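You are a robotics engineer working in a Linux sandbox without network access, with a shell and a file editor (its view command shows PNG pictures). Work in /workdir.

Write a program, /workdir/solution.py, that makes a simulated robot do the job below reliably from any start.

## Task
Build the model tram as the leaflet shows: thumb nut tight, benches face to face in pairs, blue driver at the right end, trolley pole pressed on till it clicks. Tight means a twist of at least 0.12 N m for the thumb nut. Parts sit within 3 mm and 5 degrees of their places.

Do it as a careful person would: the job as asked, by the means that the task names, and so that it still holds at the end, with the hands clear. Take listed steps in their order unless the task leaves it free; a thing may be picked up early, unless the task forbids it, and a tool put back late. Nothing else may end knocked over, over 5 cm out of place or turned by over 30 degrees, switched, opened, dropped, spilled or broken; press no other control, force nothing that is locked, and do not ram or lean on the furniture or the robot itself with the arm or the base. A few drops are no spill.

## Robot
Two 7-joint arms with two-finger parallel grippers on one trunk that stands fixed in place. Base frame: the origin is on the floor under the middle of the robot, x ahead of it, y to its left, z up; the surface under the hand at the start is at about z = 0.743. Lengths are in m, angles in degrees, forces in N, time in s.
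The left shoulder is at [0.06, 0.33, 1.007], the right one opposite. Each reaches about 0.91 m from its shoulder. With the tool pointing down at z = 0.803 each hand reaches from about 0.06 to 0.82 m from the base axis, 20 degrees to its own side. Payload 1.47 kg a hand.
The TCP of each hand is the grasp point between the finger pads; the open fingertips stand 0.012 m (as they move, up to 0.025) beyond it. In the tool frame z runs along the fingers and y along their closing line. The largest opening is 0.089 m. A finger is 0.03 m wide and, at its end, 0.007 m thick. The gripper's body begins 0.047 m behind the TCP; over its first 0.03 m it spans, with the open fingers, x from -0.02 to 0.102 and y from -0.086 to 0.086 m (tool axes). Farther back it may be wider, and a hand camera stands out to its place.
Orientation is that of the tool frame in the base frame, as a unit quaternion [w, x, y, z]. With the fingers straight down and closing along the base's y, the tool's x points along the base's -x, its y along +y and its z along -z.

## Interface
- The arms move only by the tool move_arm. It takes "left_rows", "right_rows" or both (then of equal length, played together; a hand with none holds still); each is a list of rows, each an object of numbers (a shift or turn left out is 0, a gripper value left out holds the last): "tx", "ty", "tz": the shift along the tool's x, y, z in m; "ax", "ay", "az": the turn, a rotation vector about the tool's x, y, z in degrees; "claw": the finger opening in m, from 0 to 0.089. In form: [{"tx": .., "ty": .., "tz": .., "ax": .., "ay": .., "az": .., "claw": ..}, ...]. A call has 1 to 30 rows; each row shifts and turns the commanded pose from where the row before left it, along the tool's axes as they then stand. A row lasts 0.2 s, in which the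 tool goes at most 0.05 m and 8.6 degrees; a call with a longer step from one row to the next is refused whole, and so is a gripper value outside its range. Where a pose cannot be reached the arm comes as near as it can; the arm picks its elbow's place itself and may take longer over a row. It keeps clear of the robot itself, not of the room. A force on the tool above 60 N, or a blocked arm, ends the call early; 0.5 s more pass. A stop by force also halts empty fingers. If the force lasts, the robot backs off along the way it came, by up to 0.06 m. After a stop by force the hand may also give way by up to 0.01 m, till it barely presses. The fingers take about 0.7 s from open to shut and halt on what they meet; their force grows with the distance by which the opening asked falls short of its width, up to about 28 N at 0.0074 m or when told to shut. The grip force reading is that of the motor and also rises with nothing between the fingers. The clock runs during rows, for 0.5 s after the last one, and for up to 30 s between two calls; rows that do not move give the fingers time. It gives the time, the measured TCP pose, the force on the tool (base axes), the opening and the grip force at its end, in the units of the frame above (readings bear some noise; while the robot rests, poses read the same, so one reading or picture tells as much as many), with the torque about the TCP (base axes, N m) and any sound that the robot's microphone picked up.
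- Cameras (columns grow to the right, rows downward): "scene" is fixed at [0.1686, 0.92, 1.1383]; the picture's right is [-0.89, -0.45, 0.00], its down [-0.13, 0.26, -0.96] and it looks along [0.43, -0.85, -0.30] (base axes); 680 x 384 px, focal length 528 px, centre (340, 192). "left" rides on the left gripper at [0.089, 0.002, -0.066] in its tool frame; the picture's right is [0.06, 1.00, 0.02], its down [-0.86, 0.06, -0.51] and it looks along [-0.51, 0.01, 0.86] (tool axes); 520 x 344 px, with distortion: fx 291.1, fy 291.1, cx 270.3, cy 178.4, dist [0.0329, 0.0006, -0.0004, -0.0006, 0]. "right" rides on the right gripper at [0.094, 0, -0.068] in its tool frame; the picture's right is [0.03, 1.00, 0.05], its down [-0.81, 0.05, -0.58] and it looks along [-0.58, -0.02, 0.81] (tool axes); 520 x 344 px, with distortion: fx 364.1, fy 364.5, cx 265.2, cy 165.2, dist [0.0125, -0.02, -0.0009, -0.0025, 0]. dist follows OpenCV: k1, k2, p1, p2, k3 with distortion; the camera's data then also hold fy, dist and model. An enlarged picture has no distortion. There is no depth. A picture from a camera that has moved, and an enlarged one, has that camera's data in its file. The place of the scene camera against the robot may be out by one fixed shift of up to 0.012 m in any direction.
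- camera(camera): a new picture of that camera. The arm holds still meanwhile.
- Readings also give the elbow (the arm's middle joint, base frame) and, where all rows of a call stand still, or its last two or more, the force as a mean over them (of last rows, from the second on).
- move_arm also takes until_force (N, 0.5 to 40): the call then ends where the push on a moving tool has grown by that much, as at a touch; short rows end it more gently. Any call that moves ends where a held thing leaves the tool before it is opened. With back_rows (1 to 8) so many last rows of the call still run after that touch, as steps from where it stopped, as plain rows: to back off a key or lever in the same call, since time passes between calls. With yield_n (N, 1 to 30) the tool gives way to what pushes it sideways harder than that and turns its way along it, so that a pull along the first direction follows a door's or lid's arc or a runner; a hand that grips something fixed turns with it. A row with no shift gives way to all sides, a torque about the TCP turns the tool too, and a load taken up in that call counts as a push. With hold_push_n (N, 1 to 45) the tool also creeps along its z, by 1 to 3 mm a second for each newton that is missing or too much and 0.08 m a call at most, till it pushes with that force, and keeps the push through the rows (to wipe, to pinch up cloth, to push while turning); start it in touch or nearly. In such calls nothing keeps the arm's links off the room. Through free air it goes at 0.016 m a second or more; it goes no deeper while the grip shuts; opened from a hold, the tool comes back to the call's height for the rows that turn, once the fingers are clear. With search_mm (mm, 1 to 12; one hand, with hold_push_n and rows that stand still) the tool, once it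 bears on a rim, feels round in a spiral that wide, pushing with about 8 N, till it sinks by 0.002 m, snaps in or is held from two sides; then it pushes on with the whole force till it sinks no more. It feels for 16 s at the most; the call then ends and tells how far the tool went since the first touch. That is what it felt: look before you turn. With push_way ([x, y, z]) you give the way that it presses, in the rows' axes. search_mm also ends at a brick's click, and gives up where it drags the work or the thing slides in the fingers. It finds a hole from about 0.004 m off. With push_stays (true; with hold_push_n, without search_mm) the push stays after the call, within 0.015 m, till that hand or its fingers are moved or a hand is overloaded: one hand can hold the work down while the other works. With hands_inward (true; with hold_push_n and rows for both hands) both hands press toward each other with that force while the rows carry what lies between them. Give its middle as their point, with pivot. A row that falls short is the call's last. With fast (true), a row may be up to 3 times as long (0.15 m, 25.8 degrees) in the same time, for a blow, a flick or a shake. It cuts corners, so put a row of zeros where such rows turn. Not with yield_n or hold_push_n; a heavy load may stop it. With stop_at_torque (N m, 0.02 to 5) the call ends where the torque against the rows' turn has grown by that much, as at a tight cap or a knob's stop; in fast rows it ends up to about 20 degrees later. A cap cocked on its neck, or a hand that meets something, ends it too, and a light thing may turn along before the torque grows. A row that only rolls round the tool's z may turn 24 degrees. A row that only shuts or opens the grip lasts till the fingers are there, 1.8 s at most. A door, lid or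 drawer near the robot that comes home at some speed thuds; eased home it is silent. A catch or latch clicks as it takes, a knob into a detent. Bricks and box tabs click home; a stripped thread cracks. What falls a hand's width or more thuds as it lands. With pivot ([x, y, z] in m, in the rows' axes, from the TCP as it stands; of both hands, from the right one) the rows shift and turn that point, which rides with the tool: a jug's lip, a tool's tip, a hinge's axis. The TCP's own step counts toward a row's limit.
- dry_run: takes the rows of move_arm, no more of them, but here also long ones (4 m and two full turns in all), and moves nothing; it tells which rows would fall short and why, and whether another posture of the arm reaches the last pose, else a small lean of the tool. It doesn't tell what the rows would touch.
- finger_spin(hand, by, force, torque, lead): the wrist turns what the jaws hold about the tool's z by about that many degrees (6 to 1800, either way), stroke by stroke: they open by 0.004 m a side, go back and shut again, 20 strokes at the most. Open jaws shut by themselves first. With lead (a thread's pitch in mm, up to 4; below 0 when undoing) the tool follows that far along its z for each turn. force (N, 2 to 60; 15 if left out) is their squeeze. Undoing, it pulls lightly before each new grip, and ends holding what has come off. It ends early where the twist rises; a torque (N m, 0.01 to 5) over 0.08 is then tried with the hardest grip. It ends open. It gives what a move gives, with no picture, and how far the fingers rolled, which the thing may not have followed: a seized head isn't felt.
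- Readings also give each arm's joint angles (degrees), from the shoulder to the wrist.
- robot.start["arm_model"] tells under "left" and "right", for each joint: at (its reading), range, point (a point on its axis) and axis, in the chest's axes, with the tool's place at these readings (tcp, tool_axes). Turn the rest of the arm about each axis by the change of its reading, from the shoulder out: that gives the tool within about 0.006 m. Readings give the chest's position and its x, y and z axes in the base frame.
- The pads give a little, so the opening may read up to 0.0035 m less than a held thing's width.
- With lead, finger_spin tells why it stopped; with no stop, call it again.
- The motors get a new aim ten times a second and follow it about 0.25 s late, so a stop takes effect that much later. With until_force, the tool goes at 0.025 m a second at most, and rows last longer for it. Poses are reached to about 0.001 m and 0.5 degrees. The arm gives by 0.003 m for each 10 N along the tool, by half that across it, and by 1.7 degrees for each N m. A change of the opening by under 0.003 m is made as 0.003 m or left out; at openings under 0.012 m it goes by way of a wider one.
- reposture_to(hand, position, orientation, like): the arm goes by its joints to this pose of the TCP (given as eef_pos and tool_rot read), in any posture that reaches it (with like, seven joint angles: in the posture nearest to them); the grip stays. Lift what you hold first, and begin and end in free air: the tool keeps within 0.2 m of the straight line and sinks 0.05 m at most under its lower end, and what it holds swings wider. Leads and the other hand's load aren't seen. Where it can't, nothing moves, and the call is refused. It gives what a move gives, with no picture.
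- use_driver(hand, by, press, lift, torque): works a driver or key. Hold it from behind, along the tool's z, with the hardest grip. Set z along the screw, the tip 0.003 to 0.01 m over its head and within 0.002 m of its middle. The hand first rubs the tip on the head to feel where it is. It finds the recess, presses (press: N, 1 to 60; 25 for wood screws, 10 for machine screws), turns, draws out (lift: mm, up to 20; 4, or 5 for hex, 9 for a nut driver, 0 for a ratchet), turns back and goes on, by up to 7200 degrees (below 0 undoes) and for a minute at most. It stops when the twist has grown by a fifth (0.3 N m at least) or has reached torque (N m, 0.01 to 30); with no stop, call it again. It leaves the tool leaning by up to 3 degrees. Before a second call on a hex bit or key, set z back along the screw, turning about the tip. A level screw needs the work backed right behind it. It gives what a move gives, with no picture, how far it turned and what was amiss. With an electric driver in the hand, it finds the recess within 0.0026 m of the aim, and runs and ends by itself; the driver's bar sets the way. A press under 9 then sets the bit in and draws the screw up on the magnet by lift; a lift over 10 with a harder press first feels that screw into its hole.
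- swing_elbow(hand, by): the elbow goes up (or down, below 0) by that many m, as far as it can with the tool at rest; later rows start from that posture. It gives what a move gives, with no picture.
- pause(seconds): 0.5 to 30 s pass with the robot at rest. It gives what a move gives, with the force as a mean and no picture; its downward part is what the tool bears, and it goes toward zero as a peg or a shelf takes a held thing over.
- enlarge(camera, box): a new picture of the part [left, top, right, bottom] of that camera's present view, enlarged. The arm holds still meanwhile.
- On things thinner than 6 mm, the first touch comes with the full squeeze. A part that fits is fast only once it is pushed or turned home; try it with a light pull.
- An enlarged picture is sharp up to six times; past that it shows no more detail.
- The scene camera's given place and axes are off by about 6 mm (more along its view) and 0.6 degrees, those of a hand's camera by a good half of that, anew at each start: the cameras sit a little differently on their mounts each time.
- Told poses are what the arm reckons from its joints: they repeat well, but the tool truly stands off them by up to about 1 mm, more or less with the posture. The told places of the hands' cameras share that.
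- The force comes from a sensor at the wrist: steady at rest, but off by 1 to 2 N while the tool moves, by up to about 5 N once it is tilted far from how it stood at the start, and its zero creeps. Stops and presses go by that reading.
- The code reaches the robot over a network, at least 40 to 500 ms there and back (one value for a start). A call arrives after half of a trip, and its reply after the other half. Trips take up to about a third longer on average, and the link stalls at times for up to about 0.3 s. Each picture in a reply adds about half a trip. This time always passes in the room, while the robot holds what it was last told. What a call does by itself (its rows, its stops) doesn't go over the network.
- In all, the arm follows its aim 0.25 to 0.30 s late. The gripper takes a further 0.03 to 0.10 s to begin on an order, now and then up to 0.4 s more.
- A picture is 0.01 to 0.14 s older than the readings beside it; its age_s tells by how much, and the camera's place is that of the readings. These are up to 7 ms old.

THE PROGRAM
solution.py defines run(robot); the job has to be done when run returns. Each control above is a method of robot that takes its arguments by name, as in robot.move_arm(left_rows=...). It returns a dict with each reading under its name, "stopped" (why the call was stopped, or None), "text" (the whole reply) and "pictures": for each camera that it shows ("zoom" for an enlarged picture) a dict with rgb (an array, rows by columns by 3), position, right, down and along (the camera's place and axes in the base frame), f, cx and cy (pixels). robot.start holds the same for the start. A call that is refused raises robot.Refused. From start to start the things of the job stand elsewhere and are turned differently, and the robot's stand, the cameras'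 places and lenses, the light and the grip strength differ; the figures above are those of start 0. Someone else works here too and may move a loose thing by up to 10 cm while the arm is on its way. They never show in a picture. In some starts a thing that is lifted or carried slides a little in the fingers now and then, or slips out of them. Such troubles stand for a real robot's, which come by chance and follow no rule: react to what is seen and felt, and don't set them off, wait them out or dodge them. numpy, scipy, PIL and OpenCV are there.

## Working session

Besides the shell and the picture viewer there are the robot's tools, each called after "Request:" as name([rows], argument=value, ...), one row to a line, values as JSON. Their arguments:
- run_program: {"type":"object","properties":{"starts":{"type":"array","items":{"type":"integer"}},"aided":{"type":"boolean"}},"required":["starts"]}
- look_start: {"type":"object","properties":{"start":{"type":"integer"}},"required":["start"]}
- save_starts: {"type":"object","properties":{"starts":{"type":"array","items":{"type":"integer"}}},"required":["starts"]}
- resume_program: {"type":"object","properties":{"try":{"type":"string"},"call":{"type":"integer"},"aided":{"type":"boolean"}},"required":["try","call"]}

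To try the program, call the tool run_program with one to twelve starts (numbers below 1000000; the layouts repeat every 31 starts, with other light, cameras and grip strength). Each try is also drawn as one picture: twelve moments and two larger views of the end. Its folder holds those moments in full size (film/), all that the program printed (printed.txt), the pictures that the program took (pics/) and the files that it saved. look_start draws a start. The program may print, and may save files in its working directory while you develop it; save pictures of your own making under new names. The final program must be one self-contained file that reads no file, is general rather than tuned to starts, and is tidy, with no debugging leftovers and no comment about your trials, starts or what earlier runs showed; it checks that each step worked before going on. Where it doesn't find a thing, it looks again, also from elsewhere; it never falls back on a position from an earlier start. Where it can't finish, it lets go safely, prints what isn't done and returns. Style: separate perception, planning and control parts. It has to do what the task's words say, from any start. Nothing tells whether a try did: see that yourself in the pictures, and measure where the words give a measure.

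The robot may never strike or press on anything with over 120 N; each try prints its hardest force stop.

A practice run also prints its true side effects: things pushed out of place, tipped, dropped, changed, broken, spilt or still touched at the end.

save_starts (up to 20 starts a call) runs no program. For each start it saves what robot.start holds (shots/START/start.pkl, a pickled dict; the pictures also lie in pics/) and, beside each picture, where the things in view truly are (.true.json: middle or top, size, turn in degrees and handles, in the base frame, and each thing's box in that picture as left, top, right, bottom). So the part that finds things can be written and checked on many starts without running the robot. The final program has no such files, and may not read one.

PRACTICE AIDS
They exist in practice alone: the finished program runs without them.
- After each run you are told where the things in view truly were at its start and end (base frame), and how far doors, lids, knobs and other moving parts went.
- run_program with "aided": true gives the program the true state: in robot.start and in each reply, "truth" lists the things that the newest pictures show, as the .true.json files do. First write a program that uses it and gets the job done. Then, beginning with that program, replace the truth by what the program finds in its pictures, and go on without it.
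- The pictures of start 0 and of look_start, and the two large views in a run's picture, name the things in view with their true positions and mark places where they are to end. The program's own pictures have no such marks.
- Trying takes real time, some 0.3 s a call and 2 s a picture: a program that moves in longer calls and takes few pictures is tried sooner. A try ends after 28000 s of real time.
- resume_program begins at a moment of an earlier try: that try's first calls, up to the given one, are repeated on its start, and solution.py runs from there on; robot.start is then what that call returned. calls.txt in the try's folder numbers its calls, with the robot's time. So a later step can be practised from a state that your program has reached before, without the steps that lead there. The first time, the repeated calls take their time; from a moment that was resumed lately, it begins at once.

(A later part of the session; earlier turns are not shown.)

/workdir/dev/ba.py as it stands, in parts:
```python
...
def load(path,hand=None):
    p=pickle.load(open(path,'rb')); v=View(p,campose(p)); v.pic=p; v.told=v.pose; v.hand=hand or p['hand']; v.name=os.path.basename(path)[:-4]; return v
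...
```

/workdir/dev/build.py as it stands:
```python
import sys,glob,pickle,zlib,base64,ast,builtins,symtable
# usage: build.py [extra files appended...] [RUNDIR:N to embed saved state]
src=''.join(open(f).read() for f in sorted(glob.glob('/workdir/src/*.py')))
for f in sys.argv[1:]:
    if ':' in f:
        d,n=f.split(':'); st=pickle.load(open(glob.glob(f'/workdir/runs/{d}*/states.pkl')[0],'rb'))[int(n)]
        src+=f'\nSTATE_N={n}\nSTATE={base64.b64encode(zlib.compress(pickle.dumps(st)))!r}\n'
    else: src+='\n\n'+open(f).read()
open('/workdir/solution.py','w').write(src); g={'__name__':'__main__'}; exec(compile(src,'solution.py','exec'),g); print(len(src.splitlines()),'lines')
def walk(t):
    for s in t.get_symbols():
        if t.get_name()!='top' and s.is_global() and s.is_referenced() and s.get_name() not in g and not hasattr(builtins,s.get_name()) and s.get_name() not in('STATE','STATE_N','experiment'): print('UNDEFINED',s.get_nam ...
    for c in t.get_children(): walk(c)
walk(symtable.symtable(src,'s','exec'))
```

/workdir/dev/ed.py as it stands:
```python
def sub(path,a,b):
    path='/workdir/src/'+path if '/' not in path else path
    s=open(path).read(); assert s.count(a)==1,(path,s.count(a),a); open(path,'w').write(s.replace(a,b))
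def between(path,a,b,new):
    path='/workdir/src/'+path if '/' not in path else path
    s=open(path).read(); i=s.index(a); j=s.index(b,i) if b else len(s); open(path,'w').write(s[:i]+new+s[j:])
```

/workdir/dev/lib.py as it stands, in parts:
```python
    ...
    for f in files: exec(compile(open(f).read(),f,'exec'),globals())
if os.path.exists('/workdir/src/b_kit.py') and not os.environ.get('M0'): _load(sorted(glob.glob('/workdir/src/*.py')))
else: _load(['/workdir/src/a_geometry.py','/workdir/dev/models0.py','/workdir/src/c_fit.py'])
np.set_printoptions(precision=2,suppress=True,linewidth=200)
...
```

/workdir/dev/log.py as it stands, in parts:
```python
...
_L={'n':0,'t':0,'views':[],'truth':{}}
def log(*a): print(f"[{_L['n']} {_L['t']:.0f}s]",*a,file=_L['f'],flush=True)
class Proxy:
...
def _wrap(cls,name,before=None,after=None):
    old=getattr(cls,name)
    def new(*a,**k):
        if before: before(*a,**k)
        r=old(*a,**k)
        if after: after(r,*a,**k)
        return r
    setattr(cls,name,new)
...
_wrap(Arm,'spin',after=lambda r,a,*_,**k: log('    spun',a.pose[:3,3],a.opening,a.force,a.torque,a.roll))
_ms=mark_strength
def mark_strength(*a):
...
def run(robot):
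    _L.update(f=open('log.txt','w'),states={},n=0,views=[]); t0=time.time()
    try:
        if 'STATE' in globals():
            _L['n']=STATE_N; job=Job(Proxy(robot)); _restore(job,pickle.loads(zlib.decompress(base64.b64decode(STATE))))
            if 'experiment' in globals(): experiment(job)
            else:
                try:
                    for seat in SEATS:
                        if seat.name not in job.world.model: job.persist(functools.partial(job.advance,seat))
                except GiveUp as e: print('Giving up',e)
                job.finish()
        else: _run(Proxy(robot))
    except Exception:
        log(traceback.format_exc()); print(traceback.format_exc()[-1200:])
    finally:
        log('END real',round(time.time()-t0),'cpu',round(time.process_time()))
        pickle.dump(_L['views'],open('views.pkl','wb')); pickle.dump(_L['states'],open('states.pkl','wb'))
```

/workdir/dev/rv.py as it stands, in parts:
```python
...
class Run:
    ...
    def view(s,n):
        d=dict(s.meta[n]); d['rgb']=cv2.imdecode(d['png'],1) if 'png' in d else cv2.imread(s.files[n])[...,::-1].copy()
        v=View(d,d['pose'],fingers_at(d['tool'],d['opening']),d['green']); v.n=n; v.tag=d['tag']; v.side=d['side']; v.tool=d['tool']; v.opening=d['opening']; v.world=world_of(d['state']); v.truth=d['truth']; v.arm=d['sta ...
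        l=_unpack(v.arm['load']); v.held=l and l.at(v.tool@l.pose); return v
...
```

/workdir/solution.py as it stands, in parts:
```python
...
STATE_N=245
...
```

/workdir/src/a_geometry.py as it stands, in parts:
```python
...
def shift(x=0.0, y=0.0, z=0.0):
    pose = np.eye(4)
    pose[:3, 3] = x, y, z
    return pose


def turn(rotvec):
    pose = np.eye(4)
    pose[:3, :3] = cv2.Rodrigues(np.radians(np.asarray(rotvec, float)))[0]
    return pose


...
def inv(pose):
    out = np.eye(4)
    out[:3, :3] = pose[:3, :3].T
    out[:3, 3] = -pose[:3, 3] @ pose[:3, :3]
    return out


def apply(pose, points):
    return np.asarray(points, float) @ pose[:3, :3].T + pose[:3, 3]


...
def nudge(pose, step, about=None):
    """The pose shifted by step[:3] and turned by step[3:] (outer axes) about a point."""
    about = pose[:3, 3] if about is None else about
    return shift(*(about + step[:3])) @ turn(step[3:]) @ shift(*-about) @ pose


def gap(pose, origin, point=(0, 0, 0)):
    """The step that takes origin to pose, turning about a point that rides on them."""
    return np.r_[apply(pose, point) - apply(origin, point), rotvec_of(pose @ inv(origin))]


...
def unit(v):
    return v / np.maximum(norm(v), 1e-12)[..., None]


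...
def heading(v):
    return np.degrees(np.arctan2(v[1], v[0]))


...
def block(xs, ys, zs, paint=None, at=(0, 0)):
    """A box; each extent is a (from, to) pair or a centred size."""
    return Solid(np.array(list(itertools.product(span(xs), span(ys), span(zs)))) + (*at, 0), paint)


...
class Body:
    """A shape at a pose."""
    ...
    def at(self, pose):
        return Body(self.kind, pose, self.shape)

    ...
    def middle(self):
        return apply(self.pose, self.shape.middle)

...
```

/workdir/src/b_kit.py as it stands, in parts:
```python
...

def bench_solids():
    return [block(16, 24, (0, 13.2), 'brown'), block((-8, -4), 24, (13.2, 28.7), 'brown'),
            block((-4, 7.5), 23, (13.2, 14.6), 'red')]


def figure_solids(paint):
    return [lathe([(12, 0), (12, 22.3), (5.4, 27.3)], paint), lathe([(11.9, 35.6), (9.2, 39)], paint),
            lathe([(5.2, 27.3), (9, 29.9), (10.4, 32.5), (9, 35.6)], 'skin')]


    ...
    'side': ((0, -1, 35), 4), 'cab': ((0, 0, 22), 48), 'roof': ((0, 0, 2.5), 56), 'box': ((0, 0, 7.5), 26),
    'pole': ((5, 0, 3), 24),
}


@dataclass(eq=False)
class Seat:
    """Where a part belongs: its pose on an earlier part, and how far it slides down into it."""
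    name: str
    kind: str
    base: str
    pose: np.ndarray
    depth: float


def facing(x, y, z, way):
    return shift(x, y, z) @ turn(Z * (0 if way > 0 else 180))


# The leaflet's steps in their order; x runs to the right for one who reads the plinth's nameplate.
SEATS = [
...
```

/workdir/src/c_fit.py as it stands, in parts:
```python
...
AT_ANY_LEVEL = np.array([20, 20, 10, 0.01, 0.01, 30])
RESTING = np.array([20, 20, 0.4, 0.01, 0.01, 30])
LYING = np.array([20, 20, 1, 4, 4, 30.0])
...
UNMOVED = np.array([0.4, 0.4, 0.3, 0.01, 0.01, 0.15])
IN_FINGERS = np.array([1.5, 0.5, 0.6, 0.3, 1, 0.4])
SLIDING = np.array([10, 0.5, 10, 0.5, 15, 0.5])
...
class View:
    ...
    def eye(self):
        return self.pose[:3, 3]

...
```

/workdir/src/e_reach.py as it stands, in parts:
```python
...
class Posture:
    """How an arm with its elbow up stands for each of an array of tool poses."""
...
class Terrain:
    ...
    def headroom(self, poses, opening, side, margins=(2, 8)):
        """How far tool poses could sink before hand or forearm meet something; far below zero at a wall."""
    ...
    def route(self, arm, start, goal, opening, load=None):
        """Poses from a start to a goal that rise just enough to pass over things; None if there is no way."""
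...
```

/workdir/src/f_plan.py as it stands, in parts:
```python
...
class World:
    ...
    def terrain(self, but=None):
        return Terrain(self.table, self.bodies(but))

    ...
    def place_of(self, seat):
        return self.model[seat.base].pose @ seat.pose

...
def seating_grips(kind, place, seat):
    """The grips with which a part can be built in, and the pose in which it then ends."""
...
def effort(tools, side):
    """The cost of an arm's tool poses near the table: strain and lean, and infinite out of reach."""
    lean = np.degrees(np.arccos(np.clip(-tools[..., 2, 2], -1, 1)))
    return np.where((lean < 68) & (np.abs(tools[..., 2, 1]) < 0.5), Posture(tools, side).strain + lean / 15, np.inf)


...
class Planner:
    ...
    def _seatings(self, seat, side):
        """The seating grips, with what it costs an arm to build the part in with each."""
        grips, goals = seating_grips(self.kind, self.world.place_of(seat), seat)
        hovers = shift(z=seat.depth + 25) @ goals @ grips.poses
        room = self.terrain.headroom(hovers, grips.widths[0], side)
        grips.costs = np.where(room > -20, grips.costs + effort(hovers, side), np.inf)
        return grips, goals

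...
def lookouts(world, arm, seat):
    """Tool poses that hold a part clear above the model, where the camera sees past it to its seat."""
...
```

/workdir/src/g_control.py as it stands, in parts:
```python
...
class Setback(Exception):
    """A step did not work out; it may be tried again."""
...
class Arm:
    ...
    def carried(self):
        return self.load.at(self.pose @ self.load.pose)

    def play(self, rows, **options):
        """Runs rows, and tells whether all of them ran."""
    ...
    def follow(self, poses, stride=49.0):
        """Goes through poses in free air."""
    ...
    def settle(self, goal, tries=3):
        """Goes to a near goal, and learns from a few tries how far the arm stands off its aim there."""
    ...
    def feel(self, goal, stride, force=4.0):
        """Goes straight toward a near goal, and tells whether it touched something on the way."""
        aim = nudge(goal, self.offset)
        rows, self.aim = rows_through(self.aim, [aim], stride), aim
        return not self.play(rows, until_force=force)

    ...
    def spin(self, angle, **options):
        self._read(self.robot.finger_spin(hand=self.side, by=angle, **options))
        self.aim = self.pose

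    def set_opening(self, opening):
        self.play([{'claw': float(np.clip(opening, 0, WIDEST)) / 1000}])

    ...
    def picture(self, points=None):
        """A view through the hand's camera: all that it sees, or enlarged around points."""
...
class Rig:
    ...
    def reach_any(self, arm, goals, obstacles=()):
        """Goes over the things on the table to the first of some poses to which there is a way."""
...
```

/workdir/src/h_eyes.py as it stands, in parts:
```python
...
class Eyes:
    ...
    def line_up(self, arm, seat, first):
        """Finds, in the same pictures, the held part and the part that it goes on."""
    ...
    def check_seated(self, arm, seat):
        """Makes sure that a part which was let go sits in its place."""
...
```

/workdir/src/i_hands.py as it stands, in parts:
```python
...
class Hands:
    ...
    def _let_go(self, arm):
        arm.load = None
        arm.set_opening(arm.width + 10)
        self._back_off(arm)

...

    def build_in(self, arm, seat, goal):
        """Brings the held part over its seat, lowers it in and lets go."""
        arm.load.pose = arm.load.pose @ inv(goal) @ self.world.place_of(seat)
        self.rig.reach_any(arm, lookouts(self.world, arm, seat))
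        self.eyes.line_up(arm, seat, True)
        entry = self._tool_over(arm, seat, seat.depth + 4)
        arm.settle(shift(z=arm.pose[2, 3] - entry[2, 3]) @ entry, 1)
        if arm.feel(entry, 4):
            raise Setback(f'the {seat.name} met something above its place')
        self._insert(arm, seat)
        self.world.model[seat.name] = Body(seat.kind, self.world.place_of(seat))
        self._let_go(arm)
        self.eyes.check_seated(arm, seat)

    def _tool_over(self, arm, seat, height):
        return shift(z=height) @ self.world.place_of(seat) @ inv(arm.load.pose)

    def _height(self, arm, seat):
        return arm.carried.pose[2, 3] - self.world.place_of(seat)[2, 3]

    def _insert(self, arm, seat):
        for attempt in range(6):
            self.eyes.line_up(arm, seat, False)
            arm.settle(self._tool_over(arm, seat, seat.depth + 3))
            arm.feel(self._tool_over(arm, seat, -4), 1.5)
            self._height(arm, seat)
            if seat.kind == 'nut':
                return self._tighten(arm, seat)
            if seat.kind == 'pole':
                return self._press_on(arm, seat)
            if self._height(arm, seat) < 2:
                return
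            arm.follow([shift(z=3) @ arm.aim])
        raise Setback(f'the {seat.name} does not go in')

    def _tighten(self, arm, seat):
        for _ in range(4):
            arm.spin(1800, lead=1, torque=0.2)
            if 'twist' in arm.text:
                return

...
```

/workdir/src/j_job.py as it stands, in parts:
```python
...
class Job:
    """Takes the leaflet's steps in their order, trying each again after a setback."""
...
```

```bash
cd /workdir && python3 - <<'E'
import sys; sys.path.insert(0,'dev')
from ed import *
between('b_kit.py','def bench_solids','def figure_solids','''def bench_solids():
    return [block(15.7, 23.8, (0.8, 12.7), 'brown'), block((-7.8, -4.3), 23.7, (12.7, 28.4), 'brown'),
            block((-4.3, 7.7), 22.9, (12.7, 14.6), 'red'), block(12, 20, (0, 0.8), 'brown')]


''')
sub('b_kit.py','''    'pole': ((5, 0, 3), 24),
}
''','''    'pole': ((5, 0, 3), 24),
}

# A foot enters its pocket aslant: the edges that lead, in their order, each with its slant.
LEADING_EDGES = {
    'bench': [(12 * Y, 7), (8 * X, 10)], 'driver': [(6 * X, 14)], 'passenger': [(6 * X, 14)],
    'side': [(66 * X, 1.5), (-5 * Y, 14)], 'cab': [(24 * Y, 3.5), (11 * X, 8)], 'roof': [(19.5 * Y, 8)],
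    'box': [(13 * Y, 6.5), (6 * X, 13)],
}


def slanted(kind, offsets=(0, 0), shares=(1, 1)):
    """A part's pose against its seat, with each leading edge moved outward and dipped by a share of its slant."""
    pose, corner = np.eye(4), np.zeros(3)
    for (edge, slant), offset, share in zip(LEADING_EDGES.get(kind, []), offsets, shares):
        pose = shift(*offset * unit(edge)) @ pose @ turn(np.cross(Z, unit(edge)) * slant * share)
        corner = corner + edge
    return shift(*corner) @ pose @ shift(*-corner)
''')
sub('c_fit.py','''RESTING = np.array([20, 20, 0.4, 0.01, 0.01, 30])''','''RESTING = np.array([20, 20, 0.15, 0.01, 0.01, 30])''')
sub('c_fit.py','''IN_FINGERS = np.array([1.5, 0.5, 0.6, 0.3, 1, 0.4])''','''IN_FINGERS = np.array([1.5, 0.4, 0.2, 0.2, 0.6, 0.3])''')
sub('f_plan.py','''        room = self.terrain.headroom(hovers, grips.widths[0], side)
        grips.costs = np.where(room > -20, grips.costs + effort(hovers, side), np.inf)''','''        entries = place @ slanted(self.kind) @ inv(place) @ goals @ grips.poses
        room = self.terrain.headroom(hovers, grips.widths[0], side)
        strain = np.maximum(Posture(hovers, side).strain, Posture(entries, side).strain)
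        grips.costs = np.where(room > -20, grips.costs + strain, np.inf)''')
sub('f_plan.py','''        grips, goals = seating_grips(self.kind, self.world.place_of(seat), seat)''','''        place = self.world.place_of(seat)
        grips, goals = seating_grips(self.kind, place, seat)''')
between('i_hands.py','    def build_in',None,'''    def build_in(self, arm, seat, goal):
        """Brings the held part over its seat, lowers it in and lets go."""
        arm.load.pose = arm.load.pose @ inv(goal) @ self.world.place_of(seat)
        self.rig.reach_any(arm, lookouts(self.world, arm, seat))
        self.eyes.line_up(arm, seat, True)
        entry = self._tool_over(arm, seat, seat.depth + 4, slanted(seat.kind))
        arm.settle(shift(z=arm.pose[2, 3] - entry[2, 3]) @ entry, 1)
        if arm.feel(entry, 4):
            raise Setback(f'the {seat.name} met something above its place')
        self._insert(arm, seat)
        self.world.model[seat.name] = Body(seat.kind, self.world.place_of(seat))
        self._let_go(arm)
        self.eyes.check_seated(arm, seat)

    def _tool_over(self, arm, seat, height, slant=np.eye(4)):
        return shift(z=height) @ self.world.place_of(seat) @ slant @ inv(arm.load.pose)

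    def _height(self, arm, seat):
        return arm.carried.pose[2, 3] - self.world.place_of(seat)[2, 3]

    def _insert(self, arm, seat):
        for leeway in (1.5, 2.2, 1.5, 3):
            self.eyes.line_up(arm, seat, False)
            if seat.kind in LEADING_EDGES:
                self._slip_in(arm, seat, leeway)
            else:
                arm.settle(self._tool_over(arm, seat, seat.depth + 3), 2)
            arm.feel(self._tool_over(arm, seat, -5), 1.5)
            if seat.kind == 'nut':
                return self._tighten(arm, seat)
            if seat.kind == 'pole':
                return self._press_on(arm, seat)
            if self._height(arm, seat) < 2:
                return
            arm.follow([shift(z=4) @ arm.aim])
        raise Setback(f'the {seat.name} does not go in')

    def _slip_in(self, arm, seat, leeway):
        """Dips a corner of the foot into its pocket, then slides it to each wall in turn and rights it there."""
        offsets, shares = [-leeway, -leeway], [1, 1]
        dipped = self._tool_over(arm, seat, 0, slanted(seat.kind, offsets))
        arm.settle(shift(z=seat.depth + 2.5) @ dipped, 1)
        arm.feel(shift(z=-3) @ dipped, 1.2, 3)
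        height = arm.pose[2, 3] - dipped[2, 3] + (0.8 if seat.kind == 'roof' else -1.0)
        slants = [slanted(seat.kind, offsets)]
        for k in range(len(LEADING_EDGES[seat.kind])):
            for offsets[k], shares[k] in ((leeway / 2, 1), (leeway, 0), (0, 0)):
                slants.append(slanted(seat.kind, offsets, shares))
        arm.follow([nudge(self._tool_over(arm, seat, height, slant), arm.offset) for slant in slants], 0.8)

    def _tighten(self, arm, seat):
        for _ in range(4):
            arm.spin(1800, lead=1, torque=0.2)
            if 'twist' in arm.text:
                return

    def _press_on(self, arm, seat):
        self._height(arm, seat)
        arm.feel(shift(z=-25) @ arm.pose, 1, 40)
        self._height(arm, seat)
''')
s=open('dev/log.py').read()
s=s.replace("_ms=mark_strength","""_wrap(Arm,'feel',after=lambda r,a,g,s,f=4: a.load and s<2 and log('    felt',r,f'{a.pose[2,3]-g[2,3]:.2f} above goal; xy',(a.pose-g)[:2,3],'F',a.force))
_wrap(Hands,'_slip_in',after=lambda r,h,a,s,l: log('    slipped in: F',a.force,'at',apply(inv(h.world.place_of(s)),a.carried.pose[:3,3])))
_ms=mark_strength""").replace("_L['n']=STATE_N; job=Job(Proxy(robot));","_L['n']=STATE_N; job=Job(Proxy(robot));")
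open('dev/log.py','w').write(s)
E
python3 dev/build.py dev/log.py 020:245
```

```text
2252 lines
```

Request:
resume_program(try="020_start7", call=245, aided=true)

```text
start 7: the program ran to its end; ended at 727 s after 121 calls; force stops 0; side effects: tram bench2 is still touched; picture: runs/022_start7/film.png
truly, at the start (base frame, m): cobbled plinth middle [0.623, -0.021, 0.78], turned -79.0 degrees; wheelset middle [0.61, -0.36, 0.759], turned 125.0 degrees; wheelset middle [0.425, -0.472, 0.759], turned -81.0 degrees; tram truck middle [0.483, 0.136, 0.761], turned -18.0 degrees; tram floor middle [0.462, -0.069, 0.752], turned 80.0 degrees; tram bench middle [0.442, 0.234, 0.763], turned 89.0 degrees; tram bench middle [0.601, -0.266, 0.763], turned -142.0 degrees; tram bench middle [0.48, -0.342, 0.763], turned 11.0 degrees; tram bench middle [0.445, 0.514, 0.763], turned -92.0 degrees; driver figure middle [0.663, -0.269, 0.768], turned -105.0 degrees; passenger figure middle [0.539, -0.187, 0.768], turned -116.0 degrees; tram side middle [0.52, 0.32, 0.78], turned -72.0 degrees; tram side middle [0.562, 0.334, 0.78], turned 108.0 degrees; tram cab middle [0.439, -0.375, 0.776], turned -61.0 degrees; tram cab middle [0.571, -0.525, 0.776], turned -117.0 degrees; tram roof middle [0.772, 0.347, 0.764], turned 81.0 degrees
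truly, at the end (base frame, m): cobbled plinth middle [0.624, -0.021, 0.78], turned -79.0 degrees; tram truck middle [0.624, -0.022, 0.785], turned -80.0 degrees; tram floor middle [0.624, -0.022, 0.796], turned -80.0 degrees; tram bench middle [0.628, -0.045, 0.81], turned -80.0 degrees; tram bench middle [0.614, 0.031, 0.81], turned -80.0 degrees; tram bench middle [0.383, -0.516, 0.964], turned 0.0 degrees; tram bench middle [0.62, 0.002, 0.81], turned 100.0 degrees; driver figure middle [0.663, -0.269, 0.768], turned -105.0 degrees; passenger figure middle [0.539, -0.187, 0.768], turned -116.0 degrees; tram side middle [0.546, 0.322, 0.763], turned -72.0 degrees; tram side middle [0.589, 0.335, 0.76], turned 107.0 degrees; tram cab middle [0.439, -0.375, 0.776], turned -61.0 degrees; tram cab middle [0.571, -0.525, 0.776], turned -117.0 degrees; tram roof middle [0.772, 0.347, 0.764], turned 81.0 degrees; destination box middle [0.757, -0.074, 0.757], turned -1.0 degrees; destination box middle [0.56, -0.449, 0.757], turned 131.0 degrees
Setback: the bench 3 does not sit in its place
Setback: the bench 3 met something above its place
Giving up holding
Not done: bench 3, bench 4, driver, passenger, near side, far side, right cab, left cab, roof, right destination box, left destination box, trolley pole
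```

```bash
cd /workdir && grep -v 'fit check_load' runs/022_start7/log.txt | cut -c1-200 | head -150
```

```text
[247 0s] PLAN bench 1 right bench [ 600. -266.  763.] cost 0.0 w24 lean 0 seat
[251 539s]     fit _fit_or_forget bench q=0.93 n=558 [ 0.47 -0.55  0.12  0.   -0.    0.98]
[255 546s]   grasp 24.0/24 [-0.31  0.    0.71  0.   -0.22  0.  ] [-1.1  1.3  1.4]
[260 551s]     fit line_up floor q=0.87 n=635 [ 0.3  -0.82 -0.08 -0.    0.    0.01]
[264 554s]     fit line_up floor q=0.92 n=463 [ 0.21  0.03 -0.04 -0.   -0.    0.01]
[266 559s]     felt True 3.28 above goal; xy [ 0.41 -0.41] F [0.  0.9 0.2]
[267 565s]     slipped in: F [-1.3  0.6  3.9] at [ 0.05 -0.04  0.26]
[268 566s]     felt True 5.25 above goal; xy [-0.17  0.26] F [-1.1  0.9  1.6]
[268 566s]   HEIGHT bench 1 0.26 F [-1.1  0.9  1.6] T [-0.13 -0.14  0.  ] off [ 0.1  -0.1   0.26]
[271 569s]     fit check_seated floor q=0.95 n=260 [ 0.39  0.07  0.07  0.    0.   -0.1 ]
[271 569s]     fit check_seated bench q=0.89 n=366 [-0.1  -0.18  0.54 -0.34 -0.2   0.08]
[271 569s] PLAN bench 2 left bench [445. 515. 763.] cost 0.0 w24 lean 0 seat
[277 580s]     fit _fit_or_forget bench q=0.88 n=558 [-0.42 -0.51  0.04 -0.   -0.    0.54]
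[281 587s]   grasp 24.0/24 [0.43 0.   0.25 0.   0.08 0.  ] [ 0.2 -0.3 -0.6]
[286 595s]     fit line_up floor q=0.82 n=658 [ 0.31  1.05 -0.14 -0.    0.   -0.19]
[290 599s]     fit line_up floor q=0.85 n=567 [ 0.14 -0.1   0.05  0.    0.    0.01]
[292 603s]     felt True 5.33 above goal; xy [ 0.39 -0.53] F [ 0.1 -0.3 -0.1]
[293 609s]     slipped in: F [-3.5 -0.9  0.2] at [ 1.   -1.24  0.27]
[294 611s]     felt True 4.87 above goal; xy [1.1  1.31] F [-1.3 -1.2 -0.6]
[294 611s]   HEIGHT bench 2 -0.13 F [-1.3 -1.2 -0.6] T [ 0.03  0.06 -0.01] off [ 1.04 -1.3  -0.13]
[297 614s]     fit check_seated floor q=0.96 n=299 [ 0.11  0.78 -0.25 -0.    0.   -0.15]
[297 614s]     fit check_seated bench q=0.87 n=356 [ 0.39  0.8   0.13  0.13 -0.13 -0.41]
[297 614s] PLAN bench 3 right bench [443. 235. 763.] cost 0.0 w24 lean 0 seat
[303 626s]     fit _fit_or_forget bench q=0.83 n=856 [-1.26 -0.66 -0.05 -0.    0.    0.06]
[307 633s]   grasp 24.0/24 [0.27 0.   0.05 0.   0.24 0.  ] [-1.1  1.1  1. ]
[312 640s]     fit line_up floor q=0.80 n=639 [-0.98 -0.53  0.01 -0.    0.    0.12]
[316 644s]     fit line_up floor q=0.86 n=563 [ 0.08 -0.16  0.08 -0.    0.   -0.03]
[318 649s]     felt True 4.83 above goal; xy [ 0.23 -0.18] F [-0.3  0.7  0.9]
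[319 655s]     slipped in: F [-1.1  0.6  0.6] at [0.27 0.26 1.71]
[320 656s]     felt True 5.39 above goal; xy [ 0.82 -0.64] F [-1.2  0.7  1.2]
[320 656s]   HEIGHT bench 3 0.40 F [-1.2  0.7  1.2] T [-0.13 -0.19 -0.01] off [0.55 0.47 0.4 ]
[323 659s]     fit check_seated floor q=0.93 n=265 [ 0.09  0.32  0.06 -0.    0.    0.08]
[323 659s]     fit check_seated bench q=0.84 n=567 [ 0.25  0.4  -0.37 -3.93 -1.06 -0.31]
[323 659s] SETBACK the bench 3 does not sit in its place
[333 677s] PLAN bench 3 right bench [ 480. -342.  762.] cost 6.6 w24 lean 0 [ 560. -320.  749.]
[337 683s]     fit _fit_or_forget bench q=0.87 n=870 [-0.75 -0.2   0.16  0.   -0.    0.23]
[341 690s]   grasp 24.0/24 [0.19 0.   0.29 0.   0.22 0.  ] [-1.2  0.9  1.1]
[347 699s]     felt True 3.54 above goal; xy [0.09 0.14] F [-1.1  1.3  0.8]
[347 699s]     note bench [ 560. -320.  763.] 30 [0. 0. 1.]
[349 702s] PLAN bench 3 right bench [ 560. -320.  763.] cost 0.0 w24 lean 0 seat
[353 705s]     fit _fit_or_forget bench q=0.88 n=903 [ 0.28  0.04  0.08  0.   -0.   -0.06]
[357 712s]   grasp 24.0/24 [ 0.28  0.   -0.83  0.    0.14  0.  ] [-1.4  1.   0.8]
[362 719s]     fit line_up floor q=0.76 n=627 [-0.1  -0.26  0.   -0.    0.    0.02]
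[364 722s] SETBACK the bench 3 met something above its place
[366 727s] END real 187 cpu 9
```

```bash
cd /workdir/dev && cat > tr.py <<'E'
import sys; from rv import *
R=Run(sys.argv[1]); last=None
for n,d in R.meta.items():
    s=[(t['centre'],t['tilt']) for t in d['truth'] if sys.argv[2] in t['name']]
    if s!=last: print(n,d['tag'],d['side'],d['tool'][:3,3].round(),round(heading(d['tool'][:,0])),s)
    last=s
E
python3 tr.py 022 side; python3 rv.py 022 277 303 325-333
```

```text
251 locate right [ 600. -265.  826.] 37 [([0.52, 0.32, 0.78], 0), ([0.562, 0.334, 0.78], 0)]
285 line_up left [617.   1. 859.] -79 [([0.546, 0.322, 0.763], 78), ([0.589, 0.335, 0.76], 90)]
```

View /workdir/dev/v/a.png

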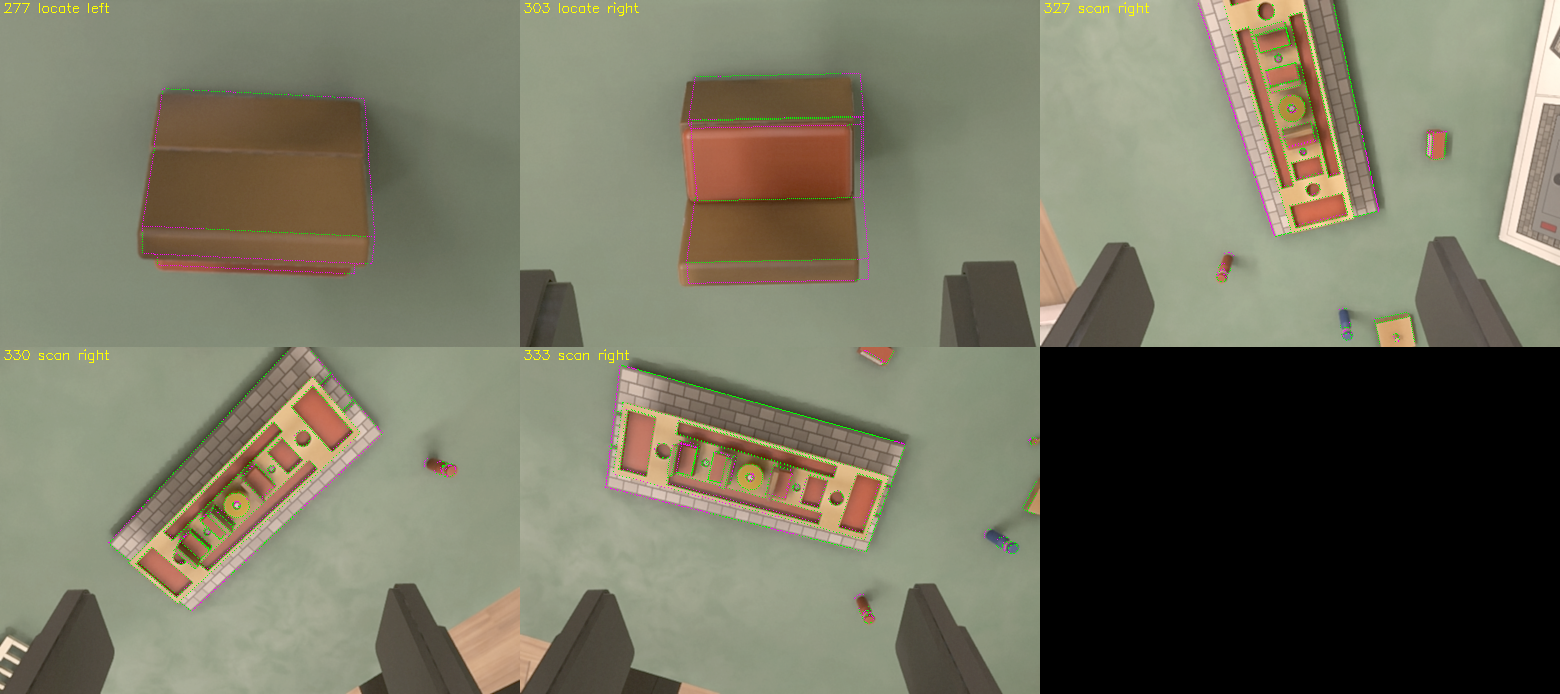

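View /workdir/runs/022_start7/film.png

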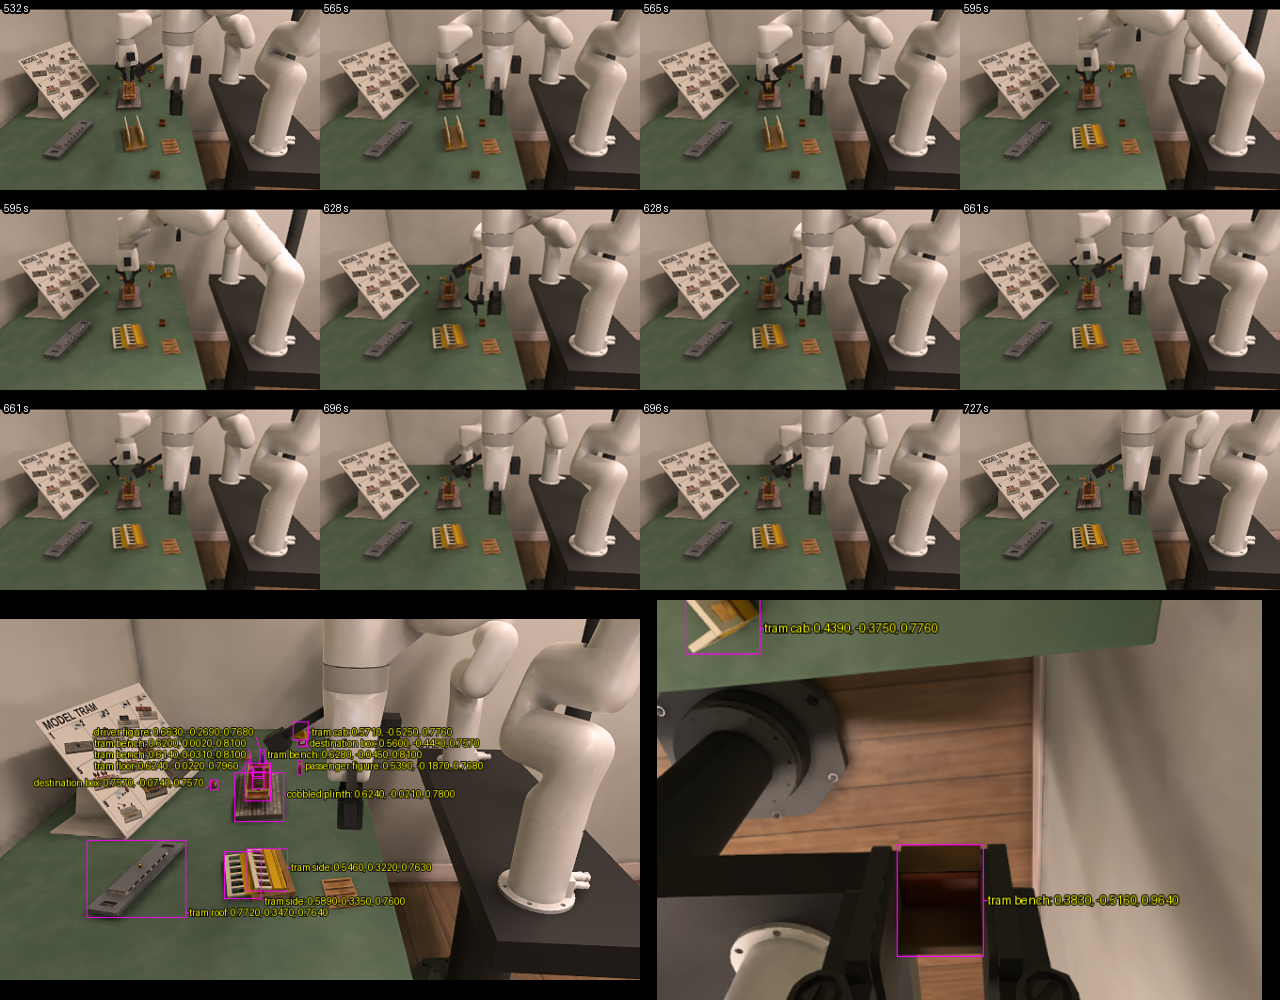

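```bash
cd /workdir/dev && python3 - <<'E'
from rv import *
R=Run('022'); v=R.view(277); w=v.world
for b in w.loose: print(b.kind,b.middle.round(),round(heading(b.pose[:,0])),b.shape.high-b.shape.low)
v2=R.view(285); print(v.tool, v2.tool)
class A: side='left'; aim=None
start=shift(z=-31)@v.tool
T=v2.world.terrain(); load=v2.held.at(inv(v2.tool)@v2.held.pose)
for p in T.route(A,start,v2.tool,24,load): print(p[:3,3].round(),round(heading(p[:,0])),(p@load.pose)[2,3].round())
E
sed -n '278,286p' ../runs/022_start7/calls.txt
```

```text
box [758. -73. 757.] -1 [12.2 26.  16. ]
passenger [ 540. -186.  768.] 11 [12.08 12.08 39.  ]
bench [443. 235. 763.] 89 [15.7 23.8 28.4]
pole [ 787. -275.  756.] -74 [76.61 24.1  50.11]
rack [546. 330. 753.] 108 [150.  76.   9.]
side [562. 334. 781.] 108 [132.  10.  56.]
roof [771. 347. 764.] 81 [224.  56.  31.]
tray [406. 370. 752.] 103 [81. 54.  6.]
box [492. 375. 757.] 18 [12.2 26.  16. ]
box [501. 347. 757.] 18 [12.2 26.  16. ]
box [519. 292. 757.] 18 [12.2 26.  16. ]
box [510. 320. 757.] 18 [12.2 26.  16. ]
bench [445. 515. 763.] -93 [15.7 23.8 28.4]
peg [ 721. -299.  756.] 10 [40.  44.  14.5]
driver [ 662. -268.  768.] 20 [12.08 12.08 39.  ]
bench [ 480. -342.  762.] 11 [15.7 23.8 28.4]
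box [ 560. -448.  756.] 131 [12.2 26.  16. ]
cab [ 439. -375.  776.] -61 [23.5 48.  56. ]
cab [ 570. -526.  776.] -116 [23.5 48.  56. ]
[[  0.04   1.    -0.   441.6 ]
 [  1.    -0.04   0.   513.7 ]
 [  0.    -0.    -1.   826.9 ]
 [  0.     0.     0.     1.  ]] [[  0.19  -0.98  -0.01 616.8 ]
 [ -0.98  -0.19   0.     1.  ]
 [ -0.     0.01  -1.   858.9 ]
 [  0.     0.     0.     1.  ]]
[442. 514. 796.] 88 763.0
[442. 514. 796.] 88 763.0
[450. 489. 799.] 80 766.0
[458. 465. 802.] 72 769.0
[467. 440. 811.] 64 779.0
[475. 416. 812.] 56 779.0
[483. 392. 812.] 48 779.0
[492. 367. 814.] 40 781.0
[500. 343. 817.] 32 784.0
[508. 318. 820.] 24 787.0
[517. 294. 823.] 16 790.0
[525. 270. 826.] 8 793.0
[533. 245. 829.] 0 796.0
[542. 221. 832.] -8 799.0
[550. 196. 835.] -16 802.0
[558. 172. 838.] -24 805.0
[567. 147. 841.] -31 808.0
[575. 123. 847.] -39 814.0
[583.  99. 870.] -47 837.0
[592.  74. 870.] -55 838.0
[600.  50. 870.] -63 838.0
[608.  25. 870.] -71 838.0
[617.   1. 870.] -79 838.0
[617.   1. 870.] -79 838.0
[617.   1. 859.] -79 826.0
278 582.0 s move_arm
279 584.3 s move_arm
280 585.8 s move_arm
281 587.1 s move_arm
282 588.6 s move_arm
283 588.7 s dry_run
284 594.9 s move_arm
285 595.0 s enlarge
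286 595.2 s enlarge
```

```bash
cd /workdir && cat > dev/e2.py <<'E'
def experiment(job):
    arm=min(job.rig.arms.values(),key=lambda a:a.pose[2,3]); arm.aim=arm.pose; arm.load=None
    arm.set_opening(0); arm.play([{}]*3); t0=arm.torque.copy(); p0=arm.pose; print(arm.opening,arm.force,t0)
    for k in range(26):
        arm.play([{'az':2.0 if k<12 else 4.0},{},{}]); tr=[t['yaw'] for t in _L['truth'] if 'plinth' in t['name']]
        print(k,round(gap(arm.pose,p0)[5],1),round((arm.torque-t0)[2],3),round(arm.opening,1),arm.force,[l for l in arm.text.splitlines() if 'ound' in l])
E
python3 dev/build.py dev/log.py dev/e2.py 020:245
```

```text
2260 lines
```

Request:
resume_program(try="020_start7", call=242, aided=true)

```text
start 7: the program ran to its end; ended at 566 s after 30 calls; force stops 0; side effects: tram nut is still touched; picture: runs/023_start7/film.png
truly, at the start (base frame, m): cobbled plinth middle [0.623, -0.021, 0.78], turned -79.0 degrees; wheelset middle [0.61, -0.36, 0.759], turned 125.0 degrees; wheelset middle [0.425, -0.472, 0.759], turned -81.0 degrees; tram truck middle [0.483, 0.136, 0.761], turned -18.0 degrees; tram floor middle [0.462, -0.069, 0.752], turned 80.0 degrees; tram bench middle [0.442, 0.234, 0.763], turned 89.0 degrees; tram bench middle [0.601, -0.266, 0.763], turned -142.0 degrees; tram bench middle [0.48, -0.342, 0.763], turned 11.0 degrees; tram bench middle [0.445, 0.514, 0.763], turned -92.0 degrees; driver figure middle [0.663, -0.269, 0.768], turned -105.0 degrees; passenger figure middle [0.539, -0.187, 0.768], turned -116.0 degrees; tram side middle [0.52, 0.32, 0.78], turned -72.0 degrees; tram side middle [0.562, 0.334, 0.78], turned 108.0 degrees; tram cab middle [0.439, -0.375, 0.776],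 turned -61.0 degrees; tram cab middle [0.571, -0.525, 0.776], turned -117.0 degrees; tram roof middle [0.772, 0.347, 0.764], turned 81.0 degrees
truly, at the end (base frame, m): cobbled plinth middle [0.623, -0.022, 0.78], turned -80.0 degrees; wheelset middle [0.618, 0.01, 0.776], turned 100.0 degrees; wheelset middle [0.63, -0.053, 0.776], turned 100.0 degrees; tram truck middle [0.623, -0.023, 0.785], turned -80.0 degrees; tram floor middle [0.623, -0.023, 0.796], turned -81.0 degrees; tram bench middle [0.442, 0.234, 0.763], turned 89.0 degrees; tram bench middle [0.601, -0.266, 0.763], turned -142.0 degrees; tram bench middle [0.48, -0.342, 0.763], turned 11.0 degrees; tram bench middle [0.445, 0.514, 0.763], turned -92.0 degrees; passenger figure middle [0.539, -0.187, 0.768], turned -116.0 degrees; tram side middle [0.52, 0.32, 0.78], turned -72.0 degrees; tram side middle [0.562, 0.334, 0.78], turned 108.0 degrees; tram cab middle [0.571, -0.525, 0.776], turned -117.0 degrees; tram roof middle [0.772, 0.347, 0.764], turned 81.0 degrees; destination box middle [0.757, -0.074, 0.757], turned -1.0 degrees; destination box middle [0.56, -0.449, 0.757], turned 131.0 degrees
19.2 [-1.1  1.2  0.9] [-0.14 -0.22  0.02]
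0 -1.7 0.16 19.6 [-1.6  0.6  1. ] []
1 -3.4 0.2 19.6 [-2.3  0.6  1.7] []
2 -5.4 0.16 20.0 [-1.   1.   0.7] []
3 -7.4 0.13 20.0 [0.  1.7 0.8] []
4 -9.5 0.14 20.4 [-1.   0.9  0.9] []
5 -11.4 0.18 20.4 [-1.7  0.6  1.8] []
6 -13.5 0.17 20.4 [-2.4  0.8  1.3] []
7 -15.3 0.11 20.8 [-0.2  1.9  1.1] []
8 -17.5 0.15 20.8 [-0.7  1.3  0.7] []
9 -19.4 0.1 20.8 [-0.1  1.5  0.8] []
10 -21.5 0.1 20.8 [-0.3  1.4  0.8] []
11 -23.5 0.07 20.8 [-0.8  1.   0.9] []
12 -27.7 0.07 20.8 [-1.3  0.9  1.1] []
13 -31.6 0.0 20.8 [-0.9  0.9  1. ] []
14 -35.5 -0.02 20.8 [0.1 1.7 1. ] []
15 -40.0 -0.11 20.4 [-1.2  1.3  1.2] []
16 -44.0 -0.12 20.0 [-1.5 -1.3  1.5] []
17 -47.5 0.04 19.6 [0.  0.6 1. ] []
18 -51.6 0.13 19.6 [-0.5  0.5  1. ] []
19 -55.5 0.16 20.0 [-0.3  1.   0.7] []
20 -59.5 0.15 20.4 [-1.2  1.   0.9] []
21 -63.5 0.09 20.8 [-0.7  0.6  0.7] []
22 -67.7 0.11 20.8 [-0.8  1.1  0.8] []
23 -71.6 0.06 20.8 [1.7 0.4 0.6] []
24 -75.8 0.03 20.8 [0.8 0.8 0.9] []
25 -80.1 -0.06 20.8 [-2.2 -0.2  1.2] []
```

```bash
cd /workdir && cat > dev/e2.py <<'E'
def experiment(job):
    arm=min(job.rig.arms.values(),key=lambda a:a.pose[2,3]); arm.aim=arm.pose; arm.load=None
    for tq in (0.16,0.25,0.35,0.6):
        t=_L['t']; arm.spin(360,lead=1,torque=tq); txt=arm.text; arm.picture()
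        print(tq,round(_L['t']-t),[l for l in txt.splitlines() if not l.startswith(('time_s','left_','right_','chest','truth'))],arm.pose[:3,3],[(t['name'],t['yaw']) for t in _L['truth'] if t['name'][-3:] in ('nth','nut','oor')])
E
python3 dev/build.py dev/log.py dev/e2.py 020:245
```

```text
2259 lines
```

Request:
resume_program(try="020_start7", call=242, aided=true)

```text
start 7: the program ran to its end; ended at 610 s after 10 calls; force stops 0; side effects: none; picture: runs/024_start7/film.png
truly, at the start (base frame, m): cobbled plinth middle [0.623, -0.021, 0.78], turned -79.0 degrees; wheelset middle [0.61, -0.36, 0.759], turned 125.0 degrees; wheelset middle [0.425, -0.472, 0.759], turned -81.0 degrees; tram truck middle [0.483, 0.136, 0.761], turned -18.0 degrees; tram floor middle [0.462, -0.069, 0.752], turned 80.0 degrees; tram bench middle [0.442, 0.234, 0.763], turned 89.0 degrees; tram bench middle [0.601, -0.266, 0.763], turned -142.0 degrees; tram bench middle [0.48, -0.342, 0.763], turned 11.0 degrees; tram bench middle [0.445, 0.514, 0.763], turned -92.0 degrees; driver figure middle [0.663, -0.269, 0.768], turned -105.0 degrees; passenger figure middle [0.539, -0.187, 0.768], turned -116.0 degrees; tram side middle [0.52, 0.32, 0.78], turned -72.0 degrees; tram side middle [0.562, 0.334, 0.78], turned 108.0 degrees; tram cab middle [0.439, -0.375, 0.776], turned -61.0 degrees; tram cab middle [0.571, -0.525, 0.776], turned -117.0 degrees; tram roof middle [0.772, 0.347, 0.764], turned 81.0 degrees
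truly, at the end (base frame, m): cobbled plinth middle [0.623, -0.022, 0.78], turned -80.0 degrees; tram truck middle [0.623, -0.023, 0.785], turned -80.0 degrees; tram floor middle [0.623, -0.023, 0.796], turned -80.0 degrees; tram bench middle [0.442, 0.234, 0.763], turned 89.0 degrees; tram bench middle [0.601, -0.266, 0.763], turned -142.0 degrees; tram bench middle [0.48, -0.342, 0.763], turned 11.0 degrees; tram bench middle [0.445, 0.514, 0.763], turned -92.0 degrees; driver figure middle [0.663, -0.269, 0.768], turned -105.0 degrees; passenger figure middle [0.539, -0.187, 0.768], turned -116.0 degrees; tram side middle [0.52, 0.32, 0.78], turned -72.0 degrees; tram side middle [0.562, 0.334, 0.78], turned 108.0 degrees; tram cab middle [0.571, -0.525, 0.776], turned -117.0 degrees; tram roof middle [0.772, 0.347, 0.764], turned 81.0 degrees; destination box middle [0.757, -0.074, 0.757], turned -1.0 degrees; destination box middle [0.56, -0.449, 0.757], turned 131.0 degrees; thumb nut middle [0.623, -0.022, 0.807], turned 97.0 degrees
0.16 541 ['fingers rolled: 1.0', 'strokes: 2', 'stopped: the twist at the wrist rose to the torque asked for'] [622.9 -21.4 830. ] [('cobbled plinth', -79.0), ('tram floor', -80.0), ('thumb nut', 101.0)]
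0.25 12 ['fingers rolled: 1.0', 'strokes: 2', 'stopped: the twist at the wrist rose to the torque asked for'] [622.4 -21.8 829.9] [('cobbled plinth', -79.0), ('tram floor', -80.0), ('thumb nut', 100.0)]
0.35 30 ['fingers rolled: 360.0', 'strokes: 3'] [622.8 -22.1 829.5] [('cobbled plinth', -80.0), ('tram floor', -80.0), ('thumb nut', 99.0)]
0.6 28 ['fingers rolled: 360.0', 'strokes: 3'] [622.6 -22.3 829.1] [('cobbled plinth', -80.0), ('tram floor', -80.0), ('thumb nut', 97.0)]
```

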